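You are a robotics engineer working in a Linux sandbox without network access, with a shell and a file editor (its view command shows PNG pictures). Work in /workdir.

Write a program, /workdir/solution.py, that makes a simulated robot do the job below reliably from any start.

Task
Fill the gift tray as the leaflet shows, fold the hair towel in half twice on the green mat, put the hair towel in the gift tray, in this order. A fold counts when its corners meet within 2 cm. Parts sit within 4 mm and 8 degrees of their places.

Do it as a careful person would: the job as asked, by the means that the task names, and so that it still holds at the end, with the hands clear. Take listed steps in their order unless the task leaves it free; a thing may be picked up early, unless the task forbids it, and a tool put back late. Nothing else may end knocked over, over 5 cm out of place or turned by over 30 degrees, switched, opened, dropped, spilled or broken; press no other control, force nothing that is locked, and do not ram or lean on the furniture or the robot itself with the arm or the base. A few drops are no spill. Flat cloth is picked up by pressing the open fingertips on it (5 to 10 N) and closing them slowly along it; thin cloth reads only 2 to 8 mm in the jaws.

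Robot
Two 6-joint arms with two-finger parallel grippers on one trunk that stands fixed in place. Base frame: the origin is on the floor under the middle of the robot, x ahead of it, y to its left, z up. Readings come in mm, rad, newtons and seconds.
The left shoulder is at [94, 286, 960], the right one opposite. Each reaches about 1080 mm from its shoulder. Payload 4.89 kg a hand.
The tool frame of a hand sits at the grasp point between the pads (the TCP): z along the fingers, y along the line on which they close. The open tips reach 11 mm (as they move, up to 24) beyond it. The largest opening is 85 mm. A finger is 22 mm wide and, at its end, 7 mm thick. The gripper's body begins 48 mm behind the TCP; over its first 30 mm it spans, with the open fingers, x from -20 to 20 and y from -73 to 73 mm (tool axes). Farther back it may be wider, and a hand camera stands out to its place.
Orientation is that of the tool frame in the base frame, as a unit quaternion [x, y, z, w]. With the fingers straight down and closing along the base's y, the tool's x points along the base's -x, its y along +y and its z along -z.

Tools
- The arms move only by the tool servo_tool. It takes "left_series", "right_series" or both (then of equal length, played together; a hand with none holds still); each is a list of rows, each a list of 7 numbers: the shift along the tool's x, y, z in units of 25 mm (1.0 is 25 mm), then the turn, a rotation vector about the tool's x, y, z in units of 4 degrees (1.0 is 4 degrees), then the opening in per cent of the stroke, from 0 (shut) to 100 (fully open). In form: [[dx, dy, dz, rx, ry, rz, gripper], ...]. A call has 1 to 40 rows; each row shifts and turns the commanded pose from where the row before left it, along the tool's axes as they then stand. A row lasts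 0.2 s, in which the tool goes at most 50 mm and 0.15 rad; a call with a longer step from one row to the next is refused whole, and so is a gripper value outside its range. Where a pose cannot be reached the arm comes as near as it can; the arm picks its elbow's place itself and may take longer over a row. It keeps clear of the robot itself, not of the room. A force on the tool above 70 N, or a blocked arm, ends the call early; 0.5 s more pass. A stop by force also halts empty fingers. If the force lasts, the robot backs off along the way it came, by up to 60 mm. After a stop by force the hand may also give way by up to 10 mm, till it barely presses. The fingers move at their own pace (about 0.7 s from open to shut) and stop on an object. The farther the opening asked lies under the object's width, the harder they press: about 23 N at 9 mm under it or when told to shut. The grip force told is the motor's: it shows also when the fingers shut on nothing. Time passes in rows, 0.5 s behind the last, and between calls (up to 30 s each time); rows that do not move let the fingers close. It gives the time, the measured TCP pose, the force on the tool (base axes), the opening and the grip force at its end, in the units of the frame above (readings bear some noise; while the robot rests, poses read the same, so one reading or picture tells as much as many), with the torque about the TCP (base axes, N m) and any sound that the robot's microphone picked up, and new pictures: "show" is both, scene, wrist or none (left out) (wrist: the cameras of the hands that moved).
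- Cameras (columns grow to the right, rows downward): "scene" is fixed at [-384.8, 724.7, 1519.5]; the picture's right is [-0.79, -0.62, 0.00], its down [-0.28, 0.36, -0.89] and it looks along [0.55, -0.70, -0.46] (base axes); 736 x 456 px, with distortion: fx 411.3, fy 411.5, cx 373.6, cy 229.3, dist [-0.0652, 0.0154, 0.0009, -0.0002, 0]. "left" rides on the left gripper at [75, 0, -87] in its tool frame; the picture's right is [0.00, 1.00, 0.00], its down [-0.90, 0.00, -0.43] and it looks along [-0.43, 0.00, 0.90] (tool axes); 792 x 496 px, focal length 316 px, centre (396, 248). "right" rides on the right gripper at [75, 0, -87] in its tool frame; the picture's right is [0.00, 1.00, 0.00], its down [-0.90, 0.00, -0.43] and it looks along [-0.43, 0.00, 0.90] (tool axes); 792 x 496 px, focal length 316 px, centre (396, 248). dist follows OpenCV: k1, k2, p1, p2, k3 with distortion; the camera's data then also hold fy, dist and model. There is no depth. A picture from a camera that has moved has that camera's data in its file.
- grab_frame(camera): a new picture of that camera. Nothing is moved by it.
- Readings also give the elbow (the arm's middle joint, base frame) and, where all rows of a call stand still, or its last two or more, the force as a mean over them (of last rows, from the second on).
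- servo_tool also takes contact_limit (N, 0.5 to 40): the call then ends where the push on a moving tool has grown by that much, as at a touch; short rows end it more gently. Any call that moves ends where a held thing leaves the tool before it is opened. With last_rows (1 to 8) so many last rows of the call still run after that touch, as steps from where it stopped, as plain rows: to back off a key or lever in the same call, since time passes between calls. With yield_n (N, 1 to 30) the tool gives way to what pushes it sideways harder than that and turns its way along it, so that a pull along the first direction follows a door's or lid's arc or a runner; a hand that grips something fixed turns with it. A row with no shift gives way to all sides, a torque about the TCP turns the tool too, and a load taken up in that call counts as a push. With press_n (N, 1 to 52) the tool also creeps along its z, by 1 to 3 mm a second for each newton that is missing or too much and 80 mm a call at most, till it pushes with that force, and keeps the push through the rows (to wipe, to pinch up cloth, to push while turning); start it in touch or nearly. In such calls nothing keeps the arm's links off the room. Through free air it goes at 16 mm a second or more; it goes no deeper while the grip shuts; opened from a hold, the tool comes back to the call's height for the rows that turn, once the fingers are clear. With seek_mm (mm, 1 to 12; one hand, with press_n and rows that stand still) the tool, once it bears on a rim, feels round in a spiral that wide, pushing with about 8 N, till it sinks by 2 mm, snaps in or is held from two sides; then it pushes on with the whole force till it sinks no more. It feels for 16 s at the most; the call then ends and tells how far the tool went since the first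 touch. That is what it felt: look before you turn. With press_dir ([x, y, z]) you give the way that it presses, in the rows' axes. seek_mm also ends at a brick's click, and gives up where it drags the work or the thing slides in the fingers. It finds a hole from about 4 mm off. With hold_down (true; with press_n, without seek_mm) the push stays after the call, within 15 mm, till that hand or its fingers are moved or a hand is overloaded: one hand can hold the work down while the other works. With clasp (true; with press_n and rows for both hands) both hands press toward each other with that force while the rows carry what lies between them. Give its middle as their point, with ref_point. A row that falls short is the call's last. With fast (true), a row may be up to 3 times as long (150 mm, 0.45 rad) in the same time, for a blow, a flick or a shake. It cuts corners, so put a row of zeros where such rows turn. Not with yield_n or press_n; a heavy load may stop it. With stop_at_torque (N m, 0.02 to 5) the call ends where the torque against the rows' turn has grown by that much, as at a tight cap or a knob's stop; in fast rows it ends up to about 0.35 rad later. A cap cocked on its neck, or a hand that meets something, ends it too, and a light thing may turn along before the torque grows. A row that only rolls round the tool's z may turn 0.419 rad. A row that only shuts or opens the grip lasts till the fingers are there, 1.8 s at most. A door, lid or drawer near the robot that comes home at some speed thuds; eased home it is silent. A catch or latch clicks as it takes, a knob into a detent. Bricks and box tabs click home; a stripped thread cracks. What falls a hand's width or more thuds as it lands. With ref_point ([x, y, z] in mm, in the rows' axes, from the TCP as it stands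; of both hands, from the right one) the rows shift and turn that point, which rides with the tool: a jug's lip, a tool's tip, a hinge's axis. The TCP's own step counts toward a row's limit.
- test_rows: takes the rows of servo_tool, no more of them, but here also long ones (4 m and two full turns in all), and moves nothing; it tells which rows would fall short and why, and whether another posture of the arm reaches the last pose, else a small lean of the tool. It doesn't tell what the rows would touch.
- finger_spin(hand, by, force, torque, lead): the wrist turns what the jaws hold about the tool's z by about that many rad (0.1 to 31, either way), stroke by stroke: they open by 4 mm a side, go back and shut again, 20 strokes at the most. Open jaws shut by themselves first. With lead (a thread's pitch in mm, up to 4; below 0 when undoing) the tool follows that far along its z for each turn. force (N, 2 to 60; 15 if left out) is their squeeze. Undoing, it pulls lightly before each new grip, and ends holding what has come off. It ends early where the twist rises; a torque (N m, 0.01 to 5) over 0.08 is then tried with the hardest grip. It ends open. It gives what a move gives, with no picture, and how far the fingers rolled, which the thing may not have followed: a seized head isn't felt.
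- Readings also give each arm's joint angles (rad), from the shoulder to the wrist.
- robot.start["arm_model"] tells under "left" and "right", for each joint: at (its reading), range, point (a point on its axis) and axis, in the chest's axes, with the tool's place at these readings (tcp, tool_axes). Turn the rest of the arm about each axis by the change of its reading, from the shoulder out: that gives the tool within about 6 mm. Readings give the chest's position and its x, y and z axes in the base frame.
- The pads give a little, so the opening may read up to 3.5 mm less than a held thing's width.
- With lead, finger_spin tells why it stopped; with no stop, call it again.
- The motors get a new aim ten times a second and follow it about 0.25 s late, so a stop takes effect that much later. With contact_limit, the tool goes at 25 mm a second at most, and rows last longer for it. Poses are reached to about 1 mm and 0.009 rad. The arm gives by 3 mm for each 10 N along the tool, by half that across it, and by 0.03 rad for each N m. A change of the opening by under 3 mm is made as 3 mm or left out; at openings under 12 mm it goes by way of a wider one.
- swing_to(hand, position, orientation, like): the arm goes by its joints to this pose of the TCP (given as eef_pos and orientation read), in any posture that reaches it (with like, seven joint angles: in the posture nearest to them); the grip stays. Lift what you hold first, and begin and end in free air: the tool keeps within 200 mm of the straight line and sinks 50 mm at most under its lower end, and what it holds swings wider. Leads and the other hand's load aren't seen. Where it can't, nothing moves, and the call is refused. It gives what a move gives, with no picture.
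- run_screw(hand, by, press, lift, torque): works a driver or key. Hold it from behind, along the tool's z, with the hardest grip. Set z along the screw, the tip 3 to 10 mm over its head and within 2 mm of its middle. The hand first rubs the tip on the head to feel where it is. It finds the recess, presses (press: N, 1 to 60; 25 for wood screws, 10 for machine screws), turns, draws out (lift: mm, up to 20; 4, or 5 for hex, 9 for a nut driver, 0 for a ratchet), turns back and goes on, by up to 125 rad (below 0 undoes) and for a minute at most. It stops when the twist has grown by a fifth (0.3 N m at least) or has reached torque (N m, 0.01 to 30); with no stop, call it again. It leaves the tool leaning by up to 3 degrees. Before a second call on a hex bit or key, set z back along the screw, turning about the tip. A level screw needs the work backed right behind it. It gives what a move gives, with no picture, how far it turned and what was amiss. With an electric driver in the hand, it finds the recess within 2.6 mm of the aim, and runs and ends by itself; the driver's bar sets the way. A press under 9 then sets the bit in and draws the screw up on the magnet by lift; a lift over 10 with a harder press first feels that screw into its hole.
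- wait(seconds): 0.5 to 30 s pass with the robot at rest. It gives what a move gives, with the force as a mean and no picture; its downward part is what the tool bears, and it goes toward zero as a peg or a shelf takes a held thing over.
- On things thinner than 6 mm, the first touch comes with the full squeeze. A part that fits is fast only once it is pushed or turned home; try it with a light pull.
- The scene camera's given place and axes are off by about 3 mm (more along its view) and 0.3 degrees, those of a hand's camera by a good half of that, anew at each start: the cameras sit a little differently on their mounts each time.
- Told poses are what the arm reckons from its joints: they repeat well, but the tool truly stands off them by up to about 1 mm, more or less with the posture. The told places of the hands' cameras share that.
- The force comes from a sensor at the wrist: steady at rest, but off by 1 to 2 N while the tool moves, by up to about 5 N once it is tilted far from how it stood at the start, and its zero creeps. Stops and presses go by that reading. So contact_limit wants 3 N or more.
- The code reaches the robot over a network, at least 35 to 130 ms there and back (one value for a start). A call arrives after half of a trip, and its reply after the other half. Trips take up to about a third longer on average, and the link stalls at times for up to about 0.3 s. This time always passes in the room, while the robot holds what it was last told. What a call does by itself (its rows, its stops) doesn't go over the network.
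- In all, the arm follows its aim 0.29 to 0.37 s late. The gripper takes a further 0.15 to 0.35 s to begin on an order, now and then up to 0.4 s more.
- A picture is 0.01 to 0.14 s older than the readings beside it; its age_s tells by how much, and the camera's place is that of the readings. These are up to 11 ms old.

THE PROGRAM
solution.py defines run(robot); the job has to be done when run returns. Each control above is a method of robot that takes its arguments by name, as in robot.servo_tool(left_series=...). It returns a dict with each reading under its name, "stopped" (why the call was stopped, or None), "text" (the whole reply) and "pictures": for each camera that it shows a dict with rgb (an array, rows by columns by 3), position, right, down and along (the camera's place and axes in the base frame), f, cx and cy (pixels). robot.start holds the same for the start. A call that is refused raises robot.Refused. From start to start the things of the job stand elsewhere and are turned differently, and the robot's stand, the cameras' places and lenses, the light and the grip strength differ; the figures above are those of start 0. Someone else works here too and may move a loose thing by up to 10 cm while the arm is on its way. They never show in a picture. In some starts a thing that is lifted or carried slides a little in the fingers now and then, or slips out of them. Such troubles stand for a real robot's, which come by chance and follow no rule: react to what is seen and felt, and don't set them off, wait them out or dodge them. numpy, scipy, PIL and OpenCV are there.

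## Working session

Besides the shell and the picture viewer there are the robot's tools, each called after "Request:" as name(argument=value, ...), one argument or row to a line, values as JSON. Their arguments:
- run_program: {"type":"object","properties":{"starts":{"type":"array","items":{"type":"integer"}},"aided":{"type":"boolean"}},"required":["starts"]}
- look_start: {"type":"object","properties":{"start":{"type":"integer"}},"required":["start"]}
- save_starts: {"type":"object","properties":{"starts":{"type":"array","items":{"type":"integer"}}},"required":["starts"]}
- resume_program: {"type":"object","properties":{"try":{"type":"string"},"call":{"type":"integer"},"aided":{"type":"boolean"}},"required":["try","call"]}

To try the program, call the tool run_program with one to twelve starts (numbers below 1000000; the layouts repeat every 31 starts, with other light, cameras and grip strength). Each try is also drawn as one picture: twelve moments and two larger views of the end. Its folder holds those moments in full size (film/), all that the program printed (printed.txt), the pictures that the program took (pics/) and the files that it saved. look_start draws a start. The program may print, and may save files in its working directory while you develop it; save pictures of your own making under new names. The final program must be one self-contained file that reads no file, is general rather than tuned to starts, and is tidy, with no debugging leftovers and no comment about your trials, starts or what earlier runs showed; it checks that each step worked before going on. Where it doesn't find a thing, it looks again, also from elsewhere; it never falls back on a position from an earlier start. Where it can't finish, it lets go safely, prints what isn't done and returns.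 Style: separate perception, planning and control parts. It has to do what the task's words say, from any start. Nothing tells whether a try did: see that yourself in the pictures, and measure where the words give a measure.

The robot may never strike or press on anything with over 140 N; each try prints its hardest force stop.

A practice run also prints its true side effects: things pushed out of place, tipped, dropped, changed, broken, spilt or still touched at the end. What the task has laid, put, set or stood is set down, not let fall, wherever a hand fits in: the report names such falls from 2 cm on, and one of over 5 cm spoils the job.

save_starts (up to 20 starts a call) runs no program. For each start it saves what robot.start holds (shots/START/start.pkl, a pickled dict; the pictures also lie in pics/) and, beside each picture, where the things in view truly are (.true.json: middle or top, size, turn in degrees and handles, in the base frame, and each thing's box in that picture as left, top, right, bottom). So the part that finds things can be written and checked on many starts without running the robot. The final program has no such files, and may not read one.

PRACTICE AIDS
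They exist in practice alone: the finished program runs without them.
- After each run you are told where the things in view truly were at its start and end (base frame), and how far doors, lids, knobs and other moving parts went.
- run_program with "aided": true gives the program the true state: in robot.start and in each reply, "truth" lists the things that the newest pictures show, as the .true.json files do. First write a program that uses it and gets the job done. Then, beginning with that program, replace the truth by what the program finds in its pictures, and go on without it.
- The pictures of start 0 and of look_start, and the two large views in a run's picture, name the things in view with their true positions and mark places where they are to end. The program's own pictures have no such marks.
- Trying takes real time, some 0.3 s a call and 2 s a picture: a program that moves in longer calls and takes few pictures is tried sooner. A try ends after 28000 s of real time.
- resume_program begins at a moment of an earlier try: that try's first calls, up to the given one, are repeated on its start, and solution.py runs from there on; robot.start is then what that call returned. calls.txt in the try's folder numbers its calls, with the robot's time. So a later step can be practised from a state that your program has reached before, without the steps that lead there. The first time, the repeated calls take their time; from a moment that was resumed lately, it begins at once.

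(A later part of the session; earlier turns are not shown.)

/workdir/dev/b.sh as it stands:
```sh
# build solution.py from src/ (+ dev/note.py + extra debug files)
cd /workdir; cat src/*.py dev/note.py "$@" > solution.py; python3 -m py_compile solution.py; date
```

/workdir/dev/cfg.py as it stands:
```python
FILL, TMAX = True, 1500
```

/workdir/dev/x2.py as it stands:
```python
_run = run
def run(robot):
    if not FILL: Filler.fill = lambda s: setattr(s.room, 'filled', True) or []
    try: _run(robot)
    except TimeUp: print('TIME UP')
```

```bash
cd /workdir; awk 'length>120 {print FILENAME":"FNR": "$0}' src/*.py | grep -v "note(" | cut -c1-220
```

```text
src/a_base.py:58:          Part("shower gel", 208.0, -18.0), Part("soap", None, -89.7, SOAP_SIZE[0], SOAP_SIZE[2], 47.0, 15.0, POCKET_RIM))
src/b_see.py:242:         windows += [(view, shape, middle - 110, cv2.getRectSubPix(np.float32(2.0 * mask - 1) * view.clear, (221, 221), middle))
src/b_see.py:263:     """The pose of the soap's middle, z toward its red stripe, from the face that is uppermost, and how well that fits."""
src/b_see.py:273:         axes = turn(UP, face.yaw + np.pi * (stripe @ face.local(plans[0].places()[on_face])[:, 1] < 0))[:, np.argsort(order)]
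src/c_cloth.py:69:         self.share = cv2.contourArea(contour) * self.STEP ** 2 / (TOWEL_WIDTH * TOWEL_LENGTH)  # of the open towel's area
src/c_cloth.py:148:         self.dbg += int(np.sign(along[np.abs(along) > half[1] - 20]).sum()), int(np.sign(along[np.abs(along) < 30]).sum())
src/c_cloth.py:153:     """How many mm of the white stripe have come up over the second fold, along a frame's u; None if that is out of view."""
src/d_plan.py:112:         return all(self.allows({**(resting or {}), **dict(zip(tracks, poses))}, spare) for poses in zip(*tracks.values()))
src/d_plan.py:133:         for stops in ([], [rest], *([pose] for pose in turned), *([a, b] for a, b in itertools.permutations([rest, *turned[2:]], 2))):
src/d_plan.py:144:         options = [ways] + [{**ways, h: [starts[h]] * len(ways[other_hand(h)]) + ways[h]} for h in HANDS if len(ways) > 1]
src/d_plan.py:229:     poles = np.maximum(np.linalg.norm(points[:, :, None, :2] - np.reshape(bottles, (-1, 2)), axis=-1) - BOTTLE_RADIUS, 0)
src/d_plan.py:241:     spans = [(unit(at(lying.R[:2, k], 0.0)), width) for k, width in enumerate(SOAP_SIZE[:2] if part.hue is None else [None, part.width])
src/d_plan.py:244:     for (across, width), hand, lean, about, stands in itertools.product(spans, HANDS, range(-60, 61, 6), (90, -90), (True, False)):
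src/d_plan.py:258:                 plans.append(((abs(lean) + final_lean) / 20 + grip.angle_to(down) + detour - 2 * min(free, 8), hand, width, grip, down))
src/d_plan2.py:139:             (60 * (1 - share) + abs(first - 5) + abs(last - first) / 4 + abs(last - 5) / 2 + about / 60, share, first, last, about)
src/d_plan2.py:145:             return fingertips(frame.point(across + 5.5 - 6 * share, along - 28 * side + slack * (roll > 0)), height, axes)
src/d_plan2.py:149:             if room.has_footing(way[0]) and room.allows_legs(descents({hand: way[0]}), {hand: way + [drawn_back(way[-1], 45, 84)]}):
src/d_plan2.py:154:     """Where the towel may be laid when folded once, on the mat and with its left end toward the tray; the best first."""
src/d_plan2.py:156:         strips = [sheet.frame.moved(u, v) for u in range(-65, 86, 25) for v in (0, -26 - room.mat.local(sheet.frame.o)[1])]
src/d_plan2.py:162:         sequel = room.mat.holds(strip.o, np.subtract(MAT_SIZE, TOWEL_WIDTH / 2 + 4)) and plan_crosswise_fold(room, Sheet(corners))
src/d_plan2.py:164:             places.append((2 * sequel.awkward + abs(room.tray.local(strip.o)[0] - BAY) / 8 + abs(sheet.frame.local(strip.o)[1]) / 20, strip))
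src/d_plan2.py:176:                 best = (awkward, (ways, strip)); dbg = (*room.mat.local(strip.o).round().astype(int).tolist(), round(wrap(strip.yaw - sheet.frame.yaw) / DEG), left[2], right[2])
src/d_plan2.py:212:         return [self.pose(np.interp(share, (0, 1), (self.span - 38.5, self.SHORT)) - further, 11 + 23 * share + rise, share=share)
src/d_plan2.py:229:     for carry in sorted((Carry(hand, frame, length(left - right), *rest) for hand, *rest in options), key=lambda c: c.awkward):
src/d_plan2.py:242:         way = [fingertips(frame.point(-58, v), height, axes) for v, height in ((140, 60), (140, 30), (85, 30), (40, 38), (-5, 38), (-5, 90))]
src/d_plan2.py:257:     handles = [spine.o, spine.point(0, 0.1 * run), gate - 0.4 * run * tray.v + 0.12 * ((gate - spine.o) @ tray.u) * tray.u, gate]
src/d_plan2.py:260:         head = np.array([(1 - share) ** 3, 3 * share * (1 - share) ** 2, 3 * share ** 2 * (1 - share), share ** 3]) @ handles
src/d_plan2.py:278:     for roll, first, tilt, aside, hand in itertools.product((35, 30, 25, 20), (0, 10, 16), (0, 10, 20, 30), (1.1, 0.5, 0), HANDS):
src/d_plan2.py:306:         above = [start.raised(max(start.p[2], SAFE)), Pose(at(start.p[:2] - 60 * room.outward(hand, start.p[:2]), TABLE + height), axes)]
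src/d_plan2.py:318:             grip = fingertips(spot, 2, swing(room.outward(hand, spot), lean * DEG) @ tool_axes(place.yaw + turned * DEG), PINCH)
src/d_plan2.py:319:             if room.has_footing(grip) and room.allows_legs(descents({hand: grip})) and plan_trailing(room, hand, grip, place):
src/e_control.py:138:             ways = np.tan(lean) * self.room.outward(hand, target) + 0.3 * heading(yaw + np.array([120, 0, -120]) * DEG).T
src/f_tray.py:68:                 if (part not in self.upset and attempt < 2) or self.stand_up(part, attempt == 4 or part in self.cramped):
src/f_tray.py:101:         return [place.o for other, place in self.places.items() if place and other is not part and other.hue is not None]
src/f_tray.py:126:                 place = self.places[part] = find_part(self.look_down(known.o), part, known, (240, 240), self.floor(known.o))
src/f_tray.py:153:         yaws = place.yaw + np.array([90, -90]) * DEG if part.hue is None else self.along_row()[0] + np.arange(0, 360, 15) * DEG
src/f_tray.py:157:         above = hands.travel([{hand: Pose(at(place.o, height + 65), tool_axes(yaw))} for yaw in yaws], {hand: opening})[hand]
src/f_tray.py:211:             if hands.opening(hand) > hands.jaws[hand] + 5 and hands.force(hand)[2] < 2 and hands.aim[hand].p[2] > TABLE + 75:
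src/g_towel.py:43:         folds = next((k for k, shape in enumerate(self.SHAPES[:self.stage + 1]) if sheet and sheet.measures(*shape)), None)
src/g_towel.py:87:         neat = sheet.rounded < (13, 10, 14, 14)[stage] + 4 * leeway and (stage < 2 or sheet.sides[2] < TOWEL_LENGTH / 2 + 11 + leeway)
src/g_towel.py:91:             neat = all(corner_spread(self.look_closely(c.tip - 40 * c.outward), c, z) + note_close(self, stage, sheet) < limit + leeway for c in corners)
src/g_towel.py:148:         self.take({spreading.hand: spreading.grip for spreading in both}, 45, (NIP, NIP + 3, NIP + 7, PINCH) if doubled else (PINCH, GRASP))
src/g_towel.py:198:         hands.play({hand: [plan.pose(plan.SHORT - pulled - v, 34, opening) for v, opening in zip(gone, jaws)]}, {hand: jaws})
src/g_towel.py:213:                 goal = np.interp(plan.roll, (0, 28), (0.8, 1)) * pulled + np.interp(showing or 0, (0.75, 1.1, 2.5, 4.5), (8, 6.5, 5, 1))
src/g_towel.py:246:         hands.play({hand: [hands.aim[hand].shifted(at(-0.354 * gone * onward, -0.27 * gone)) for gone in shut]}, {hand: jaws})
src/g_towel.py:278:                 if hands.holds_cloth(hand) and hands.aim[hand].p[2] > TABLE + 70 and not hands.holds_cloth(other_hand(hand)):
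src/h_run.py:15:     undone = [f"the {part.name} is not in its place" for part in missing] + ["the towel is not folded in the tray"] * (not stowed)
```

```bash
cd /workdir; bash dev/b.sh dev/cfg.py dev/x2.py; cat dev/dry.py; cat /tmp/ed5.py | head -20; (python3 dev/dry.py 0 1 3 17 20 28 > /tmp/dry_before.txt 2>&1); cut -c1-250 /tmp/dry_before.txt | head -40
```

```text
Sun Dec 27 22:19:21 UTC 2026
"""towel steps on a fake robot, ideal shapes, all layouts"""
import sys,time,os; sys.path.insert(0,'dev')
from fake import Fake; from truth import things
exec(open('solution.py').read())
Fake.grab_frame=lambda s,camera: {**s.st,'pictures':s.start['pictures']}
Hands.view=lambda s,h:None; _sc=itertools.cycle([0]*10+[1.5]); stripe_showing=lambda *a:next(_sc); view_shift=lambda *a:None; Bench.look_at_tray=lambda s,*a:None
HOLD=set()
Hands.pinch=lambda s,h,l:(s.set_jaws({h:0}),True)[1]
Hands.feel=lambda s,h,g,l,speed=25: s.move({h:[g.shifted(float(os.environ.get("FEEL",5))*UP)]})
log=[]; note_held=lambda f,t:log.append(t); note=lambda *a,**k:log.append(''.join(map(str,a)).replace(' ',''))
tl=lambda R:round(np.degrees(np.arccos(min(1,-R[2,2]))))
note_open=lambda f,b:log.append(f'o{b[0].sense:+.0f}'+'/'.join(f'{tl(x.grip.R)},{tl(x.axes)}' for x in b))
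_look=Hands.look
def look(s,*a,**k):
    _look(s,*a,**k); h='l'; 0 and log.append(f"L{h[0]}{np.degrees(np.arccos(min(1,-s.aim[h].R[2,2]))):.0f}")
Hands.look=look
WHY=[]
_al=Room.allows
def why(s,poses,spare):
    for h,p in poses.items():
        if s.body(h,p,spare) is None:
            tag=f"{h[0]}{p.p.round().astype(int).tolist()}"; m,s.mat=s.mat,None; b=s.body(h,p,spare); s.mat=m
            if b is not None:
                e=s.RADII[:,None]-s.clearance(b); return f'{tag} obstacle seg{e.max(1).argmax()} by {e.max():.0f}'
            r=s.arms[h].solve(p)
            return tag+(' reach' if r is None or r[0][2]<.17+.04*spare else ' cam' if (p.p+p.R@[75,0,-95])[2]<TABLE+54 else f' joint/knuckle{r[0].round(1)}')
    B=[s.body(h,p,spare) for h,p in poses.items()]; g=np.linalg.norm(B[0][:,None,:,None]-B[1][None,:,None,:],axis=-1).min((2,3))-s.RADII[:,None]-s.RADII
    return f'gap{"".join(h[0] for h in poses)}{[int(x) for x in np.unravel_index(g.argmin(),g.shape)]}{g.min():.0f} '+str([p.p.round().astype(int).tolist()+[tl(p.R),round(bearing(-p.R[:,0])/DEG)] for p in poses.values()])
def al(s,p,spare=0.):
    ok=_al(s,p,spare)
    if not ok and V: WHY.append(why(s,p,spare))
    return ok
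Room.allows=al
class C:
    share=0.35
    def __init__(s,c,m=None): s.c=c; s.m=m; s.centre=(c.min(0)+c.max(0))/2
    stripe_between=lambda s,a,b:0
    def tips(s): m=s.c.mean(0) if s.m is None else s.m; return [Corner(p,np.array([heading(bearing(m-p)+a) for a in(-.7,.7)]),1.5) for p in s.c]
class S2:
    share=0.9
    def __init__(s,W,ks): s.t=[Sheet(W.corners((272,415))).corner(k) for k in ks]; s.centre=W.o
    stripe_between=lambda s,a,b:0
    def tips(s): return s.t
done=set(); V=os.environ.get('V')
def main(i):
    T=things(i); m=T.get('green mat') or dict(top=[855,175],yaw=0); M=Frame(np.array(m['top'][:2],float),m['yaw']*DEG+np.pi/2)
    r=Fake(i); hands=Hands(r,Room(r.start)); b=Bench(hands); hands.room.mat=M; hands.room.tray=M.moved(55,390); hands.room.filled=True; t=time.time(); WHY.clear()
    f=Folder(hands,b); W=f.place; log.clear()
    full=(*M.o,M.yaw) not in done; done.add((*M.o,M.yaw))
    def see(xy): hands.look(xy,450,[bearing(f.away)],[f.watcher],slants=(10,17,24,32,40),lead=10)
    heap=np.array(T['hair towel']['own_corners'])[1:,:2]; St={}
    _slide=f.slide
    def slide(a,b): _slide(a,b); St['to']=b; St['by']=b.o-a.o
    f.slide=slide
    def again(fn,arg,nxt):
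        St.clear(); fn(arg)
        if St: see(f.expected); arg=nxt(St.copy()); St.clear(); fn(arg); assert not St,'slid twice'
        return arg
    def cl(F,size):
        c=Cloth.__new__(Cloth); k=F.corners(size); c.outline=np.vstack([np.linspace(k[i],k[(i+1)%4],100,endpoint=False) for i in range(4)]); c.hidden=np.zeros(400,bool); c.centre=F.o; return c
    def fetch(F,size):
        t=time.time(); f.fetch(cl(F,size)); h=min(HANDS,key=lambda h:hands.aim[h].p[2]); log.append(f'fetch{h[0]}{W.local(hands.aim[h].p).round().astype(int).tolist()}{time.time()-t:.0f}s')
    def close(F,size,stage):
        for k in ((1,2) if stage==1 else (1,)):
            c=Sheet(F.corners(size)).corner(k); f.look_closely(c.tip-40*c.outward)
        f.look_closely(F.o)
    def folds():
        assert f.fold_lengthwise(Sheet(W.corners((272,415)))),'no f1'; F=Frame(f.expected,bearing(f.away)); see(F.o); close(F,(140,420),1)
        WHY.clear(); assert f.fold_crosswise(Sheet(F.corners((140,420)))),'no f2'; see(f.expected); close(F.moved(0,-102),(140,215),2); St['P']=F.moved(0,-102)
        WHY.clear(); assert f.stow(Sheet(F.moved(0,-102).corners((140,215)))),'no stow'
        B=hands.room.tray.moved(BAY,0); hands.look(B.o,450,[bearing(f.away),0.],HANDS,slants=(10,17,24,32,40),lead=10); close(B,(140,215),3); fetch(B,(140,215)); fetch(St['P'],(140,215))
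    def back(h):
        pl=plan_opening(hands.room,W,corner_pairs(S2(W,(0,3)),W,[],[]))[0]; hands.travel([{x.hand:x.way(170)[0] for x in pl}],{h:0,other_hand(h):30})
        f.lay_back(); assert all(length(hands.aim[x].p-hands.room.rest(x).p)<5 for x in HANDS),'not at rest'
    steps=[lambda:see(M.o),lambda:again(f.open_out,C(heap),lambda s:C(heap+s['by']))]
    if full: steps=steps+[lambda:see(W.o),lambda:f.open_out(C(np.array([W.point(130,205),W.point(130,-205),W.point(-110,90),W.point(-110,-90)]))),lambda:see(W.o),
        lambda:f.open_out(S2(W,(0,3))),lambda:f.open_out(S2(W,(1,2))),folds,lambda:back('left'),lambda:back('right')]
    bad=False
    for k,s in enumerate(steps):
        WHY.clear()
        try: s()
        except (Setback,AssertionError,TypeError) as e: log.append(f'\n   <<{k} {str(e)[:14]}: {[w for w in WHY if '[480' not in w][:1]} .. {WHY[-1:]}>>'); bad=True
    if full or bad: print(i,M.o,round(M.yaw/DEG),M.local(W.o).round(),' '.join(x for x in log if x and x[:4] not in('open','half','f1') and x[0]!='L').replace("'",'').replace(', ',','),f'{time.time()-t:.0f}s',flush=True)
if __name__=='__main__':
    for i in map(int,sys.argv[1:]) if sys.argv[1:] else range(31): main(i)
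exec(open('/tmp/ed1.py').read().split("P='src")[0])
def between(path, a, b, new):
    s = open(path).read(); i = s.index(a); j = s.index(b, i) if b else len(s)
    open(path, 'w').write(s[:i] + new + s[j:])
P='src/b_see.py'
sub(P, "(s > 0.25) & (v > level)", "(s > np.where(v > 0.6, 0.15, 0.25)) & (v > level)")
between(P, '''    def posed(x):''', '''    def votes(pose):''', '''    def posed(x):
        return Pose(x[:3], Rotation.from_euler("ZY", x[3:]).as_matrix())

''')
between(P, '''    bounds = [*np.add.outer(near''', '''    return pose, votes(pose).mean()''', '''    for reach in (40, 10):
        bounds = [*np.add.outer(near, (-reach, reach)), (TABLE + 12, TABLE + 66), (-4, 4), (0, np.pi)]
        pose = posed(optimize.differential_evolution(lambda x: -votes(posed(x)).sum(), bounds, strategy="rand1bin",
                                                     popsize=10, maxiter=70, tol=0.005, seed=0, polish=False).x)
        near = pose.p[:2]
''')
0 [ 775. -155.] 0 [18.  0.] o-10,32/14,20 nip o+114,20/0,20 o-10,32/0,20 o+114,20/0,20 F1(28,-26,0,(1.0,8,8,0),(1.0,8,8,0)) f2 [r,0,0,0,0,130] pulled40 towl0,0,35,1.1 spine l fetch fetchl[-13,-180]0s fetch fetchr[0,190]0s 6s
1 [ 825. -205.] 0 [-32.   0.] o-126,44/0,20 nip o+126,20/0,20 o-10,44/0,20 o+126,20/0,20 F1(3,-26,0,(1.0,8,8,0),(1.0,8,8,0)) f2 [r,0,0,0,0,130] pulled40 towl10,20,35,0 spine l fetch fetchl[-79,-162]0s fetch fetchr[0,190]0s 7s
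3 [855. 175.] 90 [16. 62.] o+10,20/0,20 nip o-114,20/0,44 o-114,20/0,44 o+114,20/14,20 F1(97,31,90,(0.8,-8,-32,180),(1.0,16,8,0)) f2 [l,0,0,22,0,130] pulled44 towr16,0,35,0 spine r fetch fetchl[0,-190]0s fetch fetchl[-7,-188]0s 14s
17 [855.  75.] 90 [16. 62.] slide l [-146.   22.] 0 o+10,20/0,20 nip o-114,32/0,32 o-126,32/0,32 o+126,20/14,20 F1(81,31,90,(0.4,-16,-32,180),(1.0,8,8,0)) f2 [l,0,0,28,0,130] pulled46 towr0,0,35,1.1 spine r fetch fetchl[0,-190]0s fetch fetchl[0,-190]
20 [ 799. -269.] 45 [32. -0.] o-126,44/14,44 nip o+10,20/26,20 o-10,20/0,44 o+10,20/26,20 F1(-8,0,0,(1.0,8,8,0),(1.0,0,0,0)) f2 [r,0,0,12,0,130] pulled42 towl0,0,35,1.1 spine l fetch fetchr[0,-190]0s fetch fetchr[-6,194]0s 12s
28 [825.  95.] 0 [-32. -26.] o-10,20/14,32 nip o+10,20/14,20 o-10,20/0,32 o+10,20/14,20 F1(-97,-26,0,(1.0,8,8,0),(1.0,8,8,0)) f2 [l,0,0,12,0,130] pulled42 towl0,10,35,1.1 spine l fetch fetchl[-6,-187]0s fetch fetchr[-10,183]0s 11s
```

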